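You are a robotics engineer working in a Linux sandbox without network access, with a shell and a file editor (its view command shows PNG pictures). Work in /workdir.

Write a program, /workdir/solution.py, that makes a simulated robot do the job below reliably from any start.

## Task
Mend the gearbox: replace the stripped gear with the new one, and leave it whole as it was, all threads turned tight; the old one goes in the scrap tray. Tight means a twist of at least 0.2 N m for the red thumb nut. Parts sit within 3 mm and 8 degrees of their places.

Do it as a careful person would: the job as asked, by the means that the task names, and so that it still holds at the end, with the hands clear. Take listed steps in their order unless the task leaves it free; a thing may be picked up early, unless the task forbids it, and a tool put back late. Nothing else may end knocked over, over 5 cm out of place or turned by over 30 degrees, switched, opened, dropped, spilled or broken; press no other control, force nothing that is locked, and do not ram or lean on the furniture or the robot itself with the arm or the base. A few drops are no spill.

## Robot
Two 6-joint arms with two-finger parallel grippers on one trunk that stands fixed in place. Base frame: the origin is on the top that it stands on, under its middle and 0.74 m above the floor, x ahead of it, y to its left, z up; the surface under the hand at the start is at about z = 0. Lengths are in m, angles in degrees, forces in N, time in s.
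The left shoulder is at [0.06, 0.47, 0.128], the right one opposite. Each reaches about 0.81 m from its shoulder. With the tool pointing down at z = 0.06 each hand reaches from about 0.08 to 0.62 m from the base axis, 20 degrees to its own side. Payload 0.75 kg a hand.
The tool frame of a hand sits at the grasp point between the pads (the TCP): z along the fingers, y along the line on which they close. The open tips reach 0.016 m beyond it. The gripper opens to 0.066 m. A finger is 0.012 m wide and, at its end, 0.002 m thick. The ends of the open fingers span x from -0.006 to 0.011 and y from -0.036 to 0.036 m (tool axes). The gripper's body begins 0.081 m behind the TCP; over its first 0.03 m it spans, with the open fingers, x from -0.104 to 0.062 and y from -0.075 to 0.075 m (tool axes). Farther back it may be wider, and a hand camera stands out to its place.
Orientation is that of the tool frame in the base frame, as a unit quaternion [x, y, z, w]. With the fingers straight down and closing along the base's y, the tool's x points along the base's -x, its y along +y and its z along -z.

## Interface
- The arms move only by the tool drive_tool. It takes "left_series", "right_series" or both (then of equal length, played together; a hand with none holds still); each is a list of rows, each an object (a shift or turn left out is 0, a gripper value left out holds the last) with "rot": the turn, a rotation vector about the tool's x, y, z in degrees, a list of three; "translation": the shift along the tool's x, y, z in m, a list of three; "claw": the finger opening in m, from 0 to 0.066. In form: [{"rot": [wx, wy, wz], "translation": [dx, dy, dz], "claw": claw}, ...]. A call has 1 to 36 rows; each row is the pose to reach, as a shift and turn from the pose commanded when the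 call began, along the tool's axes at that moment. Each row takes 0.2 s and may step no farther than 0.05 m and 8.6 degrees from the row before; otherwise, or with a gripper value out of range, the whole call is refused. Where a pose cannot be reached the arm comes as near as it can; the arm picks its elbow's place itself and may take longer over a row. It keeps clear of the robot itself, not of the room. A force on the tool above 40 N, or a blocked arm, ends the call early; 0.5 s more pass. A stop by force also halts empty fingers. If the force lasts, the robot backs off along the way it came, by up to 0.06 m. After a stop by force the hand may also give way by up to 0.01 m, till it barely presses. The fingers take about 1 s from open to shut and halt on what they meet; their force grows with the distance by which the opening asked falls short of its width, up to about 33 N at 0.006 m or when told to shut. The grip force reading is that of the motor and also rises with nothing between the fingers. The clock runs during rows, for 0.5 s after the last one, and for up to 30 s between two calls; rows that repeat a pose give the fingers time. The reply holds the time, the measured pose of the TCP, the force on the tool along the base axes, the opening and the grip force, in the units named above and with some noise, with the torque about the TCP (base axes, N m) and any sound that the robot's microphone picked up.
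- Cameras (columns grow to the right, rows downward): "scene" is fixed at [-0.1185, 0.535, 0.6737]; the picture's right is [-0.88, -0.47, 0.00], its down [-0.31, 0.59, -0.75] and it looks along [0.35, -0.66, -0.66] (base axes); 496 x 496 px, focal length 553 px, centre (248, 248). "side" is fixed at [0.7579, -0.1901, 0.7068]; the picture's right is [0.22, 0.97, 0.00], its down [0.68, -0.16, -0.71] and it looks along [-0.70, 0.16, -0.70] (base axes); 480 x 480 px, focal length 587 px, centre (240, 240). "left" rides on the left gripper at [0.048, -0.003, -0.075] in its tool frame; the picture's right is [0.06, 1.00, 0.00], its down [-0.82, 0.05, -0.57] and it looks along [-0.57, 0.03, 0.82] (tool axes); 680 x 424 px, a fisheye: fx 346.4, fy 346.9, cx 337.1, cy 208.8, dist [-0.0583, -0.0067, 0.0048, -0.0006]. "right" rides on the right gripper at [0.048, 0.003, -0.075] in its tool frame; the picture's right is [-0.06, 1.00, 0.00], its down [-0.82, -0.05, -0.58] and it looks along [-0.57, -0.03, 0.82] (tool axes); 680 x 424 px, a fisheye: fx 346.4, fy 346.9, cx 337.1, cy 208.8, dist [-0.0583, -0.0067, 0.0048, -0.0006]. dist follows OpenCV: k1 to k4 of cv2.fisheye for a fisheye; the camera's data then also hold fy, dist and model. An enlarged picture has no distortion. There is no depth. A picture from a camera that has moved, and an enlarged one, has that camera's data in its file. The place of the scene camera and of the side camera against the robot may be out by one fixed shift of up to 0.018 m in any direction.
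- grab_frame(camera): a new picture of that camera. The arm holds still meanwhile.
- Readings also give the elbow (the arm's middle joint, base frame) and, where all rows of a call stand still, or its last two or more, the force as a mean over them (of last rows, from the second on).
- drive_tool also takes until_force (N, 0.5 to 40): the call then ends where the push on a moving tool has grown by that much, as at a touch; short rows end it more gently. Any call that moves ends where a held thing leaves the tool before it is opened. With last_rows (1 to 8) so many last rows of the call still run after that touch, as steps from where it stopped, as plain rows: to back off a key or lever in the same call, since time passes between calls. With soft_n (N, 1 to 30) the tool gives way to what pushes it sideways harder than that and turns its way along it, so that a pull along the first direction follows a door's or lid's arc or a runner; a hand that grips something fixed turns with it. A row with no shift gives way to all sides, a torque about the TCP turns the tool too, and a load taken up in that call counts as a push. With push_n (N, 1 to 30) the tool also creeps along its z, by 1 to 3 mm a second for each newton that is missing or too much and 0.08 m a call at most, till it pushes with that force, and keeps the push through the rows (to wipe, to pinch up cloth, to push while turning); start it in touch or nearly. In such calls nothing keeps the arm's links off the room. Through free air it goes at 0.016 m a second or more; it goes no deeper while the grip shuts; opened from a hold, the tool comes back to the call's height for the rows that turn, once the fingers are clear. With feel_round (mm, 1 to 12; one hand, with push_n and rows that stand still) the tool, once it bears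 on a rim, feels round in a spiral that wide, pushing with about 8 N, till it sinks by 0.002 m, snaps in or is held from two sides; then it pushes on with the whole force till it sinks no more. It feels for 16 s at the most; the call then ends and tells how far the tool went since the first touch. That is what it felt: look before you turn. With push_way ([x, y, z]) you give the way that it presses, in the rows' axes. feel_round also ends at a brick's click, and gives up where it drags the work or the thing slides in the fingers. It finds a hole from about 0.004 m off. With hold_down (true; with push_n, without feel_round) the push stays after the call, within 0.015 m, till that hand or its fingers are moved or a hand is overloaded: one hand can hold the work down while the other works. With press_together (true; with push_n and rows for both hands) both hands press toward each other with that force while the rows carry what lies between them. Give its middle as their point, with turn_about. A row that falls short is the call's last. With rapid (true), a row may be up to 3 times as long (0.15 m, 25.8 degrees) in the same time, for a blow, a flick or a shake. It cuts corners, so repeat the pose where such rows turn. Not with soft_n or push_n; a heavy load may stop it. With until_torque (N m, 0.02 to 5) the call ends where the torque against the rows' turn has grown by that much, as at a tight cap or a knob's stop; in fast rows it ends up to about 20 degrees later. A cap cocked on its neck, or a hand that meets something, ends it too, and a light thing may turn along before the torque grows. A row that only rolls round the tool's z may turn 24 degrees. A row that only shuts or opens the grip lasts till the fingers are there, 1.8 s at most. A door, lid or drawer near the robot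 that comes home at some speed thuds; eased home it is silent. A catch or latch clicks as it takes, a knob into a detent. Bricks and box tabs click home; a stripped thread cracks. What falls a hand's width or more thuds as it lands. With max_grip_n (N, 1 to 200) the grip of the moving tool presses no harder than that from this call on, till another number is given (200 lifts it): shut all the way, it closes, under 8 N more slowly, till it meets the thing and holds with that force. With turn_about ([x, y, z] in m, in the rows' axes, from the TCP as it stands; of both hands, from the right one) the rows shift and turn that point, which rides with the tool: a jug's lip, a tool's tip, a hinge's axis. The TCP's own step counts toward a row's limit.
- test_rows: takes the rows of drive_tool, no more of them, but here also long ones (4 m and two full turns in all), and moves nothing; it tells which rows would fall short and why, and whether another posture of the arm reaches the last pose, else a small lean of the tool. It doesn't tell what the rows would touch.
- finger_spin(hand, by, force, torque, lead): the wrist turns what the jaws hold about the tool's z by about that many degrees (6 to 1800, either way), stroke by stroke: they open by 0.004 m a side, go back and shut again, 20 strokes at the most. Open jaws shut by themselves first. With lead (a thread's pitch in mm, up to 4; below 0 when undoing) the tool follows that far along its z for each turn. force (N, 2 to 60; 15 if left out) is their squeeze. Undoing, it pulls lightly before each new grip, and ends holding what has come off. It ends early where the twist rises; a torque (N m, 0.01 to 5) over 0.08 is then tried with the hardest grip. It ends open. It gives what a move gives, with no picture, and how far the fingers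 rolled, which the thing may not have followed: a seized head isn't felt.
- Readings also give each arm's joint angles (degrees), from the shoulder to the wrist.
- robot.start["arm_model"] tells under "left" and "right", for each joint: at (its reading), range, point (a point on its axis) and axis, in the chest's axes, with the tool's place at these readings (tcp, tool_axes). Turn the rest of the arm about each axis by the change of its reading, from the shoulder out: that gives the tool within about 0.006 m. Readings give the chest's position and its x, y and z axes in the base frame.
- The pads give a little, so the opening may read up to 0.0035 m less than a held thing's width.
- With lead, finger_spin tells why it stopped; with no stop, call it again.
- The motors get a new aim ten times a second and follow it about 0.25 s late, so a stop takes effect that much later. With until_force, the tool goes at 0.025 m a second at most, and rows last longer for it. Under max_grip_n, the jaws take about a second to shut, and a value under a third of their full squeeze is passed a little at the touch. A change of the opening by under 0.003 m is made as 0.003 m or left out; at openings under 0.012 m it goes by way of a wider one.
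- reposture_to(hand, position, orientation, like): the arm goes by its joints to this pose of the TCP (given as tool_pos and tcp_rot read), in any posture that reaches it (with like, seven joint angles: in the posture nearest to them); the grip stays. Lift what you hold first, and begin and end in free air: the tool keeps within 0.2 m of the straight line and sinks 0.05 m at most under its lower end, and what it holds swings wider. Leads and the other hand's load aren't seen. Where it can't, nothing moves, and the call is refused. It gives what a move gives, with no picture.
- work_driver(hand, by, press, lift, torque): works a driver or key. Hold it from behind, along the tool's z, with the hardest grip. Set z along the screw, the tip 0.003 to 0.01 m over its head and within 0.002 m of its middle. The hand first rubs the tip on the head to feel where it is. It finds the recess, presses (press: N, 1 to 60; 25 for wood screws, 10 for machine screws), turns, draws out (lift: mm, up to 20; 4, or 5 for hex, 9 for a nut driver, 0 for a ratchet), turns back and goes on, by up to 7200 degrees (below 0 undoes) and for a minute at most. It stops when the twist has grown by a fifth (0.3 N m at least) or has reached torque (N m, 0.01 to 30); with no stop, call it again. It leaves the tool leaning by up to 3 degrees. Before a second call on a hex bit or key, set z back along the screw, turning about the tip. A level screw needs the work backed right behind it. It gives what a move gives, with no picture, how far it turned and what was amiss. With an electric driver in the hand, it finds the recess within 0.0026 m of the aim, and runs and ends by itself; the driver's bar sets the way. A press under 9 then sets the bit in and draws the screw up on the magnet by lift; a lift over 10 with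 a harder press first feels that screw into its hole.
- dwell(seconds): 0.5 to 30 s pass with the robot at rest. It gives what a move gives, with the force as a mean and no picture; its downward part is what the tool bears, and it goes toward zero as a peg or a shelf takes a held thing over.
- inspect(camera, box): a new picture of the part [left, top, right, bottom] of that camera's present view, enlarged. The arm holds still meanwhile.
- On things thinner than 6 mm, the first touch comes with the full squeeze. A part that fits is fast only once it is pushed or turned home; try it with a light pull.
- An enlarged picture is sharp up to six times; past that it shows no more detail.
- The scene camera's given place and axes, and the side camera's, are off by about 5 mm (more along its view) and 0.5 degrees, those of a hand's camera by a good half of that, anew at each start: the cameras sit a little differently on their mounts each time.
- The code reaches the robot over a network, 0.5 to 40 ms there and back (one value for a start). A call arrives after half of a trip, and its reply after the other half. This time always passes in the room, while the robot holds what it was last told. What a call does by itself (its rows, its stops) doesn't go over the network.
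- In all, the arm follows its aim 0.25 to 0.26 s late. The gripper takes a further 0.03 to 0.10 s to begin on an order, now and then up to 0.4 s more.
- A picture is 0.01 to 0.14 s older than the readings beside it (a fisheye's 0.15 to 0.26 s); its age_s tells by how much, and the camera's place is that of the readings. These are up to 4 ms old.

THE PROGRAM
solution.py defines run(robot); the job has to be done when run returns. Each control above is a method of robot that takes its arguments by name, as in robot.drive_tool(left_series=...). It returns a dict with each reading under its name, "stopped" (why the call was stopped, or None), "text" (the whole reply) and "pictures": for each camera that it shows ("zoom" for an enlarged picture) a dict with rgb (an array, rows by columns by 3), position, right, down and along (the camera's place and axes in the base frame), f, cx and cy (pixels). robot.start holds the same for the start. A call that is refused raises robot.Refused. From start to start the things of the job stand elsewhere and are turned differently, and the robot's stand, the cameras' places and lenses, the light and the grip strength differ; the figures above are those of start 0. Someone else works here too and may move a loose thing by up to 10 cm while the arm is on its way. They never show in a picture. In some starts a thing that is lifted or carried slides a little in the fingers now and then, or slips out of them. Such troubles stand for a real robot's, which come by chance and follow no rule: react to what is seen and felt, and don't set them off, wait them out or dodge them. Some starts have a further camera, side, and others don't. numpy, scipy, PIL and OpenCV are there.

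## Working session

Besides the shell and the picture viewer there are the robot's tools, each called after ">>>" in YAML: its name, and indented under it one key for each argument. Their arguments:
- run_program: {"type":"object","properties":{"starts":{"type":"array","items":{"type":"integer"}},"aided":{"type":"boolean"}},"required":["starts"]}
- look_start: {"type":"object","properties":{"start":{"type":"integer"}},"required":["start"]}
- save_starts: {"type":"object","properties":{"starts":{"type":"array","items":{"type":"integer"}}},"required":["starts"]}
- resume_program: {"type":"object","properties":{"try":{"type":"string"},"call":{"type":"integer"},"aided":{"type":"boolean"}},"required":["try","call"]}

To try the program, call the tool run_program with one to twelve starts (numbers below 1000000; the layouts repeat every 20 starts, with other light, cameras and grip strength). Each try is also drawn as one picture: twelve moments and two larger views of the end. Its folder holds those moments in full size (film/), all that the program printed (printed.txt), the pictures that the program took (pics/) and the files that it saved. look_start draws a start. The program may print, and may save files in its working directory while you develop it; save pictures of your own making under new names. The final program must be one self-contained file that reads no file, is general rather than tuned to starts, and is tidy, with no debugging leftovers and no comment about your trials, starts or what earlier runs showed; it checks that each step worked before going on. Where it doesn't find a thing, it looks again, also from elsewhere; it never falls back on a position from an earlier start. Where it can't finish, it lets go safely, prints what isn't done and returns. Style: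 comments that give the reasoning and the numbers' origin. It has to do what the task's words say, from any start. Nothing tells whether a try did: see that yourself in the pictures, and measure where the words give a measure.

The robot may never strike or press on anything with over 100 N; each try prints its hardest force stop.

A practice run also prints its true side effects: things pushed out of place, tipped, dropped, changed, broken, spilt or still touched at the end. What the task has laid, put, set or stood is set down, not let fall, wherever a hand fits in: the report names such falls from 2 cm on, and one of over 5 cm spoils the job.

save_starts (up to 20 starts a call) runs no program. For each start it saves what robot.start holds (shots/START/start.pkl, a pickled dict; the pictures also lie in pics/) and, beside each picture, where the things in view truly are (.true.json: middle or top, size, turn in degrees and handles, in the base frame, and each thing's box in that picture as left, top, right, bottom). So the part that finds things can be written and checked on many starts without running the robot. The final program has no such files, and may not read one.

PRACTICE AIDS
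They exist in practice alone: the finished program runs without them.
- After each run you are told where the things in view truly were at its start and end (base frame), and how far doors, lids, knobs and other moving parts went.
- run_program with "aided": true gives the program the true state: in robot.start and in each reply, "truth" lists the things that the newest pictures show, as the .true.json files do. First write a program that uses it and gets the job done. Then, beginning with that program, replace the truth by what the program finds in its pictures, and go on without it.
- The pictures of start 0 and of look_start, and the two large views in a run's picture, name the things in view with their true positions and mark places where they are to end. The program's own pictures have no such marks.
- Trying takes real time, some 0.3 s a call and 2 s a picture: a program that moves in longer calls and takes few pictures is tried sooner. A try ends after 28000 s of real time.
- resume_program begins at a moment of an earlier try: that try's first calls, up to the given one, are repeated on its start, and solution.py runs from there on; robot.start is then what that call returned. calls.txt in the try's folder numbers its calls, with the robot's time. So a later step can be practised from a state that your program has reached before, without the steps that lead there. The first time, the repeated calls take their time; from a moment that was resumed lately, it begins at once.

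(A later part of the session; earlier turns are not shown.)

>>> run_program:
  starts: [100,101,102,103,104,105,106,107]

```text
start 100: the program ran to its end; ended at 1358 s after 638 calls; force stops 0; side effects: none; picture: runs/041_start100/film.png
truly, at the start (base frame, m): new gear middle [0.281, -0.282, 0.011], turned -120.0 degrees; middle gear middle [0.25, -0.052, 0.042], turned -90.0 degrees; output gear middle [0.25, -0.088, 0.053], turned -90.0 degrees; bearing bridge middle [0.25, -0.05, 0.07], turned -90.0 degrees; red thumb nut middle [0.25, 0.034, 0.081], turned -90.0 degrees; red thumb nut middle [0.25, -0.134, 0.081], turned -90.0 degrees; stripped gear middle [0.25, -0.016, 0.031], turned -90.0 degrees; scrap tray top [0.233, 0.209, 0.004], turned -72.0 degrees; leaflet middle [0.47, -0.124, 0.133], turned -86.0 degrees; scrap tray middle [0.233, 0.209, 0.015], turned -72.0 degrees; gearbox case middle [0.281, -0.05, 0.05], turned -90.0 degrees
truly, at the end (base frame, m): new gear middle [0.25, -0.016, 0.031], turned -92.0 degrees; middle gear middle [0.25, -0.052, 0.042], turned -113.0 degrees; output gear middle [0.25, -0.088, 0.053], turned -107.0 degrees; bearing bridge middle [0.25, -0.05, 0.069], turned -91.0 degrees; red thumb nut middle [0.251, 0.034, 0.081], turned -117.0 degrees; red thumb nut middle [0.249, -0.134, 0.081], turned -110.0 degrees; stripped gear middle [0.232, 0.208, 0.015], turned -83.0 degrees; scrap tray top [0.233, 0.209, 0.004], turned -72.0 degrees; limit switch middle [0.427, 0.545, 0.013], turned -90.0 degrees; scrap tray middle [0.233, 0.209, 0.015], turned -72.0 degrees; parts bin middle [0.5, 0.5, 0.043], turned -92.0 degrees; hex bolt middle [0.469, -0.63, 0.009], turned -87.0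 degrees; parts bin middle [0.5, -0.6, 0.043], turned -88.0 degrees; leaflet middle [0.47, -0.124, 0.133], turned -86.0 degrees; hex bolt middle [0.576, -0.564, 0.009], turned -89.0 degrees
[93] TROUBLE the first nut slipped out of the fingers
[205] TROUBLE the bridge slipped out of the fingers
[292] TROUBLE the stripped gear slipped out of the fingers
[328] TROUBLE the fingers missed the stripped gear
[443] TROUBLE the first nut slipped out of the fingers
[546] TROUBLE the second nut slipped out of the fingers
DONE
cpu 154

start 101: the program ran to its end; ended at 882 s after 397 calls; force stops 0; side effects: none; picture: runs/041_start101/film.png
truly, at the start (base frame, m): new gear middle [0.083, -0.117, 0.011], turned 14.0 degrees; middle gear middle [0.15, 0.048, 0.042], turned -90.0 degrees; output gear middle [0.15, 0.012, 0.053], turned -90.0 degrees; bearing bridge middle [0.15, 0.05, 0.07], turned -90.0 degrees; red thumb nut middle [0.15, 0.134, 0.081], turned -90.0 degrees; red thumb nut middle [0.15, -0.034, 0.081], turned -90.0 degrees; stripped gear middle [0.15, 0.084, 0.031], turned -90.0 degrees; scrap tray top [0.093, 0.277, 0.004], turned -73.0 degrees; parts bin middle [0.4, -0.5, 0.043], turned -88.0 degrees; hex bolt middle [0.388, -0.466, 0.009], turned -90.0 degrees; hex bolt middle [0.41, -0.466, 0.009], turned -86.0 degrees; hex bolt middle [0.369, -0.53, 0.009], turned -87.0 degrees; hex bolt middle [0.476, -0.464, 0.009], turned -89.0 degrees; limit switch middle [0.325, 0.56, 0.013], turned -93.0 degrees; parts bin middle [0.4, -0.8, 0.043], turned -92.0 degrees; limit switch middle [0.384, 0.56, 0.013], turned -94.0 degrees
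truly, at the end (base frame, m): new gear middle [-0.009, -0.152, 0.011], turned 10.0 degrees; middle gear middle [0.15, 0.048, 0.042], turned -90.0 degrees; output gear middle [0.414, 0.243, 0.011], turned 103.0 degrees; bearing bridge middle [0.293, 0.323, 0.005], turned -90.0 degrees; red thumb nut middle [0.228, 0.269, 0.008], turned -22.0 degrees; red thumb nut middle [0.156, -0.158, 0.008], turned -19.0 degrees; stripped gear middle [0.15, 0.084, 0.031], turned -90.0 degrees; scrap tray top [0.084, 0.292, 0.004], turned -70.0 degrees; hex bolt middle [0.388, -0.466, 0.009], turned -90.0 degrees; parts bin middle [0.4, -0.5, 0.043], turned -88.0 degrees; hex bolt middle [0.369, -0.53, 0.009], turned -87.0 degrees; hex bolt middle [0.41, -0.466, 0.009], turned -86.0 degrees; parts bin middle [0.4, 0.6, 0.043], turned -92.0 degrees; limit switch middle [0.327, 0.645, 0.013], turned -90.0 degrees; scrap tray middle [0.084, 0.292, 0.015], turned -70.0 degrees; hex bolt middle [0.476, -0.464, 0.009], turned -89.0 degrees
[167] TROUBLE the second nut slipped out of the fingers
[241] TROUBLE the output gear slipped out of the fingers
[277] TROUBLE the output gear cannot be handed over with this grip
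[296] TROUBLE the output gear cannot be handed over with this grip
[317] TROUBLE the output gear cannot be handed over with this grip
[337] TROUBLE the output gear cannot be handed over with this grip
[357] TROUBLE the output gear cannot be handed over with this grip
[376] TROUBLE the output gear cannot be handed over with this grip
[395] TROUBLE the output gear cannot be handed over with this grip
GAVE UP take the output gear off
cpu 78

start 102: the program ran to its end; ended at 1443 s after 674 calls; force stops 0; side effects: none; picture: runs/041_start102/film.png
truly, at the start (base frame, m): new gear middle [0.307, -0.239, 0.011], turned 139.0 degrees; middle gear middle [0.2, -0.052, 0.042], turned -90.0 degrees; output gear middle [0.2, -0.088, 0.053], turned -90.0 degrees; bearing bridge middle [0.2, -0.05, 0.07], turned -90.0 degrees; red thumb nut middle [0.2, 0.034, 0.081], turned -90.0 degrees; red thumb nut middle [0.2, -0.134, 0.081], turned -90.0 degrees; stripped gear middle [0.2, -0.016, 0.031], turned -90.0 degrees; scrap tray top [0.209, 0.219, 0.004], turned -57.0 degrees; leaflet middle [0.464, -0.039, 0.133], turned -90.0 degrees; gearbox case middle [0.231, -0.05, 0.05], turned -90.0 degrees; scrap tray middle [0.209, 0.219, 0.015], turned -57.0 degrees
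truly, at the end (base frame, m): new gear middle [0.2, -0.016, 0.031], turned 157.0 degrees; middle gear middle [0.2, -0.051, 0.042], turned -101.0 degrees; output gear middle [0.2, -0.088, 0.053], turned -90.0 degrees; bearing bridge middle [0.2, -0.049, 0.069], turned -90.0 degrees; red thumb nut middle [0.2, 0.034, 0.081], turned -54.0 degrees; red thumb nut middle [0.2, -0.134, 0.081], turned -137.0 degrees; stripped gear middle [0.211, 0.218, 0.015], turned -75.0 degrees; scrap tray top [0.209, 0.219, 0.004], turned -57.0 degrees; limit switch middle [0.378, 0.545, 0.013], turned -90.0 degrees; parts bin middle [0.45, 0.5, 0.043], turned -92.0 degrees; scrap tray middle [0.209, 0.219, 0.015], turned -57.0 degrees; parts bin middle [0.45, -0.6, 0.043], turned -88.0 degrees
[158] TROUBLE the second nut slipped out of the fingers
[194] TROUBLE the bridge slipped out of the fingers
[307] TROUBLE the new gear slipped out of the fingers
[355] TROUBLE the middle gear slipped out of the fingers
[421] TROUBLE the bridge is not where it was
[442] TROUBLE the bridge slipped out of the fingers
[464] TROUBLE the bridge slipped out of the fingers
[517] TROUBLE the first nut slipped out of the fingers
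DONE
cpu 168

start 103: the program ran to its end; ended at 2862 s after 1294 calls; force stops 0; side effects: none; picture: runs/041_start103/film.png
truly, at the start (base frame, m): new gear middle [0.249, -0.145, 0.011], turned -93.0 degrees; middle gear middle [0.25, 0.048, 0.042], turned -90.0 degrees; output gear middle [0.25, 0.012, 0.053], turned -90.0 degrees; bearing bridge middle [0.25, 0.05, 0.07], turned -90.0 degrees; red thumb nut middle [0.25, 0.134, 0.081], turned -90.0 degrees; red thumb nut middle [0.25, -0.034, 0.081], turned -90.0 degrees; stripped gear middle [0.25, 0.084, 0.031], turned -90.0 degrees; scrap tray top [0.27, 0.26, 0.004], turned -105.0 degrees; leaflet middle [0.487, 0.028, 0.133], turned -93.0 degrees; gearbox case middle [0.281, 0.05, 0.05], turned -90.0 degrees; scrap tray middle [0.27, 0.26, 0.015], turned -105.0 degrees
truly, at the end (base frame, m): new gear middle [0.249, -0.145, 0.011], turned -93.0 degrees; middle gear middle [0.25, 0.048, 0.042], turned -90.0 degrees; output gear middle [0.25, 0.012, 0.053], turned -90.0 degrees; bearing bridge middle [0.25, 0.05, 0.07], turned -90.0 degrees; red thumb nut middle [0.139, 0.181, 0.008], turned -96.0 degrees; red thumb nut middle [-0.093, -0.164, 0.014], turned -166.0 degrees; stripped gear middle [0.25, 0.084, 0.031], turned -90.0 degrees; scrap tray top [0.27, 0.26, 0.004], turned -105.0 degrees; scrap tray middle [0.27, 0.26, 0.015], turned -105.0 degrees; hex bolt middle [0.469, -0.53, 0.009], turned -87.0 degrees; hex bolt middle [0.488, -0.466, 0.009], turned -90.0 degrees; parts bin middle [0.5, -0.5, 0.043], turned -88.0 degrees; hex bolt middle [0.51, -0.466, 0.009], turned -86.0 degrees; limit switch middle [0.427, 0.645, 0.013], turned -90.0 degrees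; parts bin middle [0.5, 0.6, 0.043], turned -92.0 degrees; hex bolt middle [0.576, -0.464, 0.009], turned -89.0 degrees
[169] TROUBLE the second nut slipped out of the fingers
[336] TROUBLE the right hand could not reach
[513] TROUBLE the right hand could not reach
[677] TROUBLE the right hand could not reach
[845] TROUBLE the right hand could not reach
[1006] TROUBLE the right hand could not reach
[1093] TROUBLE there is no free way for the right hand
[1292] TROUBLE the second nut was not found
GAVE UP take the second nut off
cpu 128

start 104: the program ran to its end; ended at 1128 s after 503 calls; force stops 0; side effects: none; picture: runs/041_start104/film.png
truly, at the start (base frame, m): new gear middle [0.295, -0.184, 0.011], turned -100.0 degrees; middle gear middle [0.3, -0.002, 0.042], turned -90.0 degrees; output gear middle [0.3, -0.038, 0.053], turned -90.0 degrees; bearing bridge middle [0.3, 0.0, 0.07], turned -90.0 degrees; red thumb nut middle [0.3, 0.084, 0.081], turned -90.0 degrees; red thumb nut middle [0.3, -0.084, 0.081], turned -90.0 degrees; stripped gear middle [0.3, 0.034, 0.031], turned -90.0 degrees; scrap tray top [0.324, 0.216, 0.004], turned -68.0 degrees; scrap tray middle [0.324, 0.216, 0.015], turned -68.0 degrees; gearbox case middle [0.331, 0.0, 0.05], turned -90.0 degrees; leaflet middle [0.561, 0.115, 0.133], turned -91.0 degrees
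truly, at the end (base frame, m): new gear middle [0.3, 0.034, 0.031], turned -156.0 degrees; middle gear middle [0.3, -0.002, 0.042], turned -105.0 degrees; output gear middle [0.3, -0.038, 0.053], turned -98.0 degrees; bearing bridge middle [0.241, 0.069, 0.009], turned -91.0 degrees; red thumb nut middle [0.199, 0.08, 0.008], turned -95.0 degrees; red thumb nut middle [0.198, -0.077, 0.008], turned -66.0 degrees; stripped gear middle [0.325, 0.216, 0.015], turned -76.0 degrees; scrap tray top [0.324, 0.216, 0.004], turned -68.0 degrees; scrap tray middle [0.324, 0.216, 0.015], turned -68.0 degrees; hex bolt middle [0.537, -0.517, 0.009], turned -90.0 degrees; parts bin middle [0.55, 0.55, 0.043], turned -92.0 degrees; parts bin middle [0.55, -0.55, 0.043], turned -88.0 degrees; hex bolt middle [0.56, -0.516, 0.009], turned -86.0 degrees
[188] TROUBLE the bridge slipped out of the fingers
[303] TROUBLE the new gear slipped out of the fingers
[432] TROUBLE the output gear slipped out of the fingers
[482] TROUBLE the bridge slipped out of the fingers
[499] TROUBLE there is no free way for the left hand
[500] TROUBLE the left hand could not reach
[500] TROUBLE there is no free way for the left hand
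[500] TROUBLE there is no free way for the left hand
[500] TROUBLE there is no free way for the left hand
[500] TROUBLE there is no free way for the left hand
[500] TROUBLE there is no free way for the left hand
GAVE UP put the bridge on
cpu 211

start 105: the program ran to its end; ended at 1032 s after 426 calls; force stops 0; side effects: none; picture: runs/041_start105/film.png
truly, at the start (base frame, m): new gear middle [0.292, -0.244, 0.011], turned 29.0 degrees; middle gear middle [0.25, -0.052, 0.042], turned -90.0 degrees; output gear middle [0.25, -0.088, 0.053], turned -90.0 degrees; bearing bridge middle [0.25, -0.05, 0.07], turned -90.0 degrees; red thumb nut middle [0.25, 0.034, 0.081], turned -90.0 degrees; red thumb nut middle [0.25, -0.134, 0.081], turned -90.0 degrees; stripped gear middle [0.25, -0.016, 0.031], turned -90.0 degrees; scrap tray top [0.261, 0.246, 0.004], turned -73.0 degrees; leaflet middle [0.494, -0.003, 0.133], turned -88.0 degrees; gearbox case middle [0.281, -0.05, 0.05], turned -90.0 degrees; scrap tray middle [0.261, 0.246, 0.015], turned -73.0 degrees
truly, at the end (base frame, m): new gear middle [0.292, -0.244, 0.011], turned 29.0 degrees; middle gear middle [0.284, -0.091, 0.029], turned 111.0 degrees; output gear middle [0.305, -0.423, 0.011], turned -151.0 degrees; bearing bridge middle [0.264, -0.323, 0.005], turned -15.0 degrees; red thumb nut middle [0.182, 0.119, 0.008], turned -96.0 degrees; red thumb nut middle [0.184, -0.22, 0.008], turned -97.0 degrees; stripped gear middle [0.25, -0.016, 0.031], turned -90.0 degrees; scrap tray top [0.261, 0.246, 0.004], turned -73.0 degrees; scrap tray middle [0.261, 0.246, 0.015], turned -73.0 degrees; parts bin middle [0.5, 0.5, 0.043], turned -92.0 degrees; hex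 bolt middle [0.487, -0.567, 0.009], turned -90.0 degrees; hex bolt middle [0.51, -0.566, 0.009], turned -86.0 degrees; hex bolt middle [0.469, -0.63, 0.009], turned -87.0 degrees; parts bin middle [0.5, -0.6, 0.043], turned -88.0 degrees; hex bolt middle [0.576, -0.564, 0.009], turned -89.0 degrees
[214] TROUBLE the middle gear slipped out of the fingers
[293] TROUBLE the fingers missed the middle gear
[301] TROUBLE the fingers missed the middle gear
[311] TROUBLE the fingers missed the middle gear
[319] TROUBLE the fingers missed the middle gear
[327] TROUBLE the fingers missed the middle gear
[331] TROUBLE the middle gear is not where it was
[424] TROUBLE the fingers missed the middle gear
GAVE UP take the middle gear off
cpu 204

start 106: the program ran to its end; ended at 1177 s after 560 calls; force stops 0; side effects: none; picture: runs/041_start106/film.png
truly, at the start (base frame, m): new gear middle [0.249, -0.255, 0.011], turned -145.0 degrees; middle gear middle [0.2, -0.002, 0.042], turned -90.0 degrees; output gear middle [0.2, -0.038, 0.053], turned -90.0 degrees; bearing bridge middle [0.2, 0.0, 0.07], turned -90.0 degrees; red thumb nut middle [0.2, 0.084, 0.081], turned -90.0 degrees; red thumb nut middle [0.2, -0.084, 0.081], turned -90.0 degrees; stripped gear middle [0.2, 0.034, 0.031], turned -90.0 degrees; scrap tray top [0.21, 0.286, 0.004], turned -79.0 degrees; leaflet middle [0.453, -0.069, 0.133], turned -86.0 degrees; gearbox case middle [0.231, 0.0, 0.05], turned -90.0 degrees; scrap tray middle [0.21, 0.286, 0.015], turned -79.0 degrees; limit switch middle [0.375, 0.51, 0.013], turned -93.0 degrees
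truly, at the end (base frame, m): new gear middle [0.2, 0.034, 0.031], turned -113.0 degrees; middle gear middle [0.2, -0.002, 0.042], turned -68.0 degrees; output gear middle [0.2, -0.038, 0.053], turned -104.0 degrees; bearing bridge middle [0.2, 0.0, 0.069], turned -90.0 degrees; red thumb nut middle [0.2, 0.084, 0.081], turned -114.0 degrees; red thumb nut middle [0.2, -0.084, 0.081], turned 155.0 degrees; stripped gear middle [0.209, 0.286, 0.015], turned -68.0 degrees; scrap tray top [0.21, 0.286, 0.004], turned -79.0 degrees; scrap tray middle [0.21, 0.286, 0.015], turned -79.0 degrees; hex bolt middle [0.437, -0.517, 0.009], turned -90.0 degrees; hex bolt middle [0.419, -0.58, 0.009], turned -87.0 degrees; parts bin middle [0.45, -0.55, 0.043], turned -88.0 degrees; hex bolt middle [0.46, -0.516, 0.009], turned -86.0 degrees; parts bin middle [0.45, 0.55, 0.043], turned -92.0 degrees; hex bolt middle [0.526, -0.514, 0.009], turned -89.0 degrees
[91] TROUBLE the first nut slipped out of the fingers
[331] TROUBLE the output gear slipped out of the fingers
[474] TROUBLE the second nut slipped out of the fingers
DONE
cpu 116

start 107: the program ran to its end; ended at 2351 s after 893 calls; force stops 0; side effects: rg worn was dropped, not set down; picture: runs/041_start107/film.png
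truly, at the start (base frame, m): new gear middle [0.088, -0.306, 0.011], turned 105.0 degrees; middle gear middle [0.15, -0.052, 0.042], turned -90.0 degrees; output gear middle [0.15, -0.088, 0.053], turned -90.0 degrees; bearing bridge middle [0.15, -0.05, 0.07], turned -90.0 degrees; red thumb nut middle [0.15, 0.034, 0.081], turned -90.0 degrees; red thumb nut middle [0.15, -0.134, 0.081], turned -90.0 degrees; stripped gear middle [0.15, -0.016, 0.031], turned -90.0 degrees; scrap tray top [0.131, 0.163, 0.004], turned -76.0 degrees; leaflet middle [0.375, -0.102, 0.133], turned -85.0 degrees; gearbox case middle [0.181, -0.05, 0.05], turned -90.0 degrees; scrap tray middle [0.131, 0.163, 0.015], turned -76.0 degrees; parts bin middle [0.4, -0.6, 0.043], turned -88.0 degrees; hex bolt middle [0.369, -0.63, 0.009], turned -87.0 degrees
truly, at the end (base frame, m): new gear middle [0.088, -0.306, 0.011], turned 105.0 degrees; middle gear middle [0.059, -0.215, 0.011], turned -177.0 degrees; output gear middle [0.22, -0.237, 0.011], turned -159.0 degrees; bearing bridge middle [0.301, -0.396, 0.005], turned -44.0 degrees; red thumb nut middle [0.234, 0.243, 0.008], turned -155.0 degrees; red thumb nut middle [0.14, -0.235, 0.008], turned -96.0 degrees; stripped gear middle [0.145, 0.003, 0.039], turned 7.0 degrees; scrap tray top [0.131, 0.163, 0.004], turned -76.0 degrees; parts bin middle [0.4, 0.5, 0.043], turned -92.0 degrees; parts bin middle [0.4, -0.6, 0.043], turned -88.0 degrees; hex bolt middle [0.369, -0.63, 0.009], turned -87.0 degrees; hex bolt middle [0.476, -0.564, 0.009], turned -89.0 degrees; leaflet middle [0.375, -0.102, 0.133], turned -85.0 degrees; scrap tray middle [0.131, 0.163, 0.015], turned -76.0 degrees
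[179] TROUBLE the second nut has tipped in the fingers
[224] TROUBLE the output gear slipped out of the fingers
[338] TROUBLE the middle gear slipped out of the fingers
[391] TROUBLE the stripped gear slipped out of the fingers
[478] TROUBLE the stripped gear was not found
[539] TROUBLE the stripped gear was not found
[614] TROUBLE the stripped gear was not found
[674] TROUBLE the stripped gear was not found
[745] TROUBLE the stripped gear was not found
[831] TROUBLE the stripped gear was not found
[891] TROUBLE the stripped gear was not found
GAVE UP put the stripped gear in the scrap tray
cpu 431
```

```bash
cd /workdir/dev; wc -l src/*.py; ls; cat build.sh mksab.sh; cat sab.py full.py
```

```text
   134 src/10_geometry.py
   219 src/20_view.py
   223 src/30_models.py
   232 src/50_arm.py
   404 src/60_sight.py
   260 src/70_plan.py
   578 src/80_job.py
  2050 total
an1.py
an2.py
an3.py
ba0.py
ba1.py
base0.py
build.sh
dbg.py
drop.py
e1.py
e10.py
e11.py
e12.py
e13.py
e2.py
e3.py
e4.py
e5.py
e6.py
e7.py
e8.py
e9.py
ed.py
fall.py
fing.py
fing2.py
fing3.py
full.py
geo.py
hv.py
hx.py
kin.py
last.sh
mksab.sh
mont.py
mv.py
old
plan.py
plot.py
sab.py
src
t1.py
t2.py
tl.sh
xlib.py
#!/bin/bash
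# build.sh [experiment.py [checkpoint.pkl]]: sources + experiment -> solution.py
cd /workdir; cat dev/src/*.py > solution.py
if [ -n "$1" ]; then cat dev/hx.py >> solution.py
 if [ -n "$2" ]; then python3 -c "import base64,zlib,sys;print('BLOB=%r'%base64.b64encode(zlib.compress(open('$2','rb').read())).decode())" >> solution.py; else echo "BLOB=None" >> solution.py; fi
 cat $1 >> solution.py; fi
python3 -m py_compile solution.py && rm -rf __pycache__
#!/bin/bash
# mksab.sh chance seed [ck]
(echo "CHANCE=$1; SEED=$2"; cat /workdir/dev/sab.py /workdir/dev/full.py) > /tmp/sabfull.py; /workdir/dev/build.sh /tmp/sabfull.py $3
class Sab(Counted):
    """practice only: opens the claw in the course of a crossing"""
    armed=None
    def drive_tool(s,**k):
        key=next(iter(k)); rows=k[key]
        if s.armed is not None and len(rows)>6:
            n=int(s.armed*(len(rows)-4)); s.armed=None
            rows=[dict(r) for r in rows[:n+3]]; rows[n]['claw']=0.066
            Counted.__getattr__(s,'drive_tool')(**{key:rows})
            out=Counted.__getattr__(s,'drive_tool')(**{key:[{'claw':0.0}]}); out['stopped']='slip'; return out
        return Counted.__getattr__(s,'drive_tool')(**k)
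def sabotage(robot,M,say):
    import builtins
    robot.__class__=Sab; done=set()
    rng=np.random.default_rng(SEED+int(1e4*abs(robot.start['left_tool_pos'][0]+robot.start['right_tool_pos'][1])))
    follow=Arm.follow
    def f(a,path,touching=False,**k):
        if not touching and len(path)>5 and M.load(a) and len(M.steps) not in done:
            done.add(len(M.steps))
            if rng.uniform()<CHANCE: robot.armed=rng.uniform(0.1,0.8)
        out=follow(a,path,touching,**k); robot.armed=None; return out
    Arm.follow=f
    ex=Mender.examine
    def examine(s,part,lead):
        ok=ex(s,part,lead)
        name='thumb nut' if part.kind is NUT else part.name
        ts=sorted((t for t in robot.truth if name in t['name'] and 'centre' in t),key=lambda t:norm(np.array(t['centre'][:2])-lead.middle[:2]))
        m=part.name[:3]+' lead %s'%mm(carry(inverse(s.gearbox()),lead.middle)).round()
        if ts: m+=' true %s t%d'%(mm(carry(inverse(s.gearbox()),ts[0]['centre'])).round(),ts[0]['tilt'])
        if ok: m+=' seen %s t%d %s'%(mm(carry(inverse(s.gearbox())@part.pose,part.model.height/2*UP)).round(),tilt_of(part.pose)/DEG,'UPT'*int(part.upturned))
        say('EXAMINE',m); return ok
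    Mender.examine=examine
import sys, traceback, builtins
STOP=globals().get('STOP',0)
def run(robot):
    log=open('log.txt','w',buffering=1)
    if BLOB: robot,M=restore(robot,BLOB)
    else: robot=Counted(robot); M=Mender(robot)
    def say(*a): builtins.print('[%d %.0f]'%(robot.n,robot.clock),*a,file=log)
    def shout(*a): say(*a); builtins.print('[%d]'%robot.n,*a)
    globals()['say']=say; globals()['print']=lambda *a: None if a[0].startswith('Trouble') else say(*a)
    views=[]
    if globals().get('sabotage'): sabotage(robot,M,say)
    def flush(keep=0):
        while len(views)>keep:
            n,v=views.pop(0); cv2.imwrite('v%03d.jpg'%n,draw(v,1.0))
            builtins.print('     v%03d'%n,v.arm.side,[(round(float(f.share),2),f.met) for f in v.fits],file=log)
    pic=Arm.picture
    def picture(a):
        flush(4 if len(M.steps)==14 else 0); v=pic(a); views.append((robot.n,v)); return v
    Arm.picture=picture
    for name in ('take','set_down','put_on','straddle','search','hand_over'):
        def wrap(name,f):
            def g(s,part,*a,**k):
                flush(); say(name,part.name,part.hand and part.hand.side); return f(s,part,*a,**k)
            g.__name__=name; return g
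        setattr(Mender,name,wrap(name,getattr(Mender,name)))
    init=Trouble.__init__
    def tinit(s,m): shout('TROUBLE',m); Exception.__init__(s,m)
    Trouble.__init__=tinit
    class Stop(Exception): pass
    def stage(s):
        flush(); checkpoint(robot,'%02d'%(14-len(s.steps)),s)
        if 14-len(s.steps)==STOP: raise Stop()
    Mender.stage=stage
    t0=time.process_time()
    try:
        M.mend(); builtins.print('DONE' if not M.steps else 'GAVE UP '+M.steps[0][0])
        if M.steps: checkpoint(robot,'end',M); M.give_up()
    except Stop: pass
    except Exception: shout(traceback.format_exc()[-700:]); checkpoint(robot,'end',M)
    flush(); builtins.print('cpu',round(time.process_time()-t0))
    pickle.dump(LOG,open('moves.pkl','wb'))
    g=M.ground; cv2.imwrite('map.png',np.dstack([g.heights*900,g.ever_bare*150,g.now_bare*60])[::-1,::-1].astype('uint8'))
```

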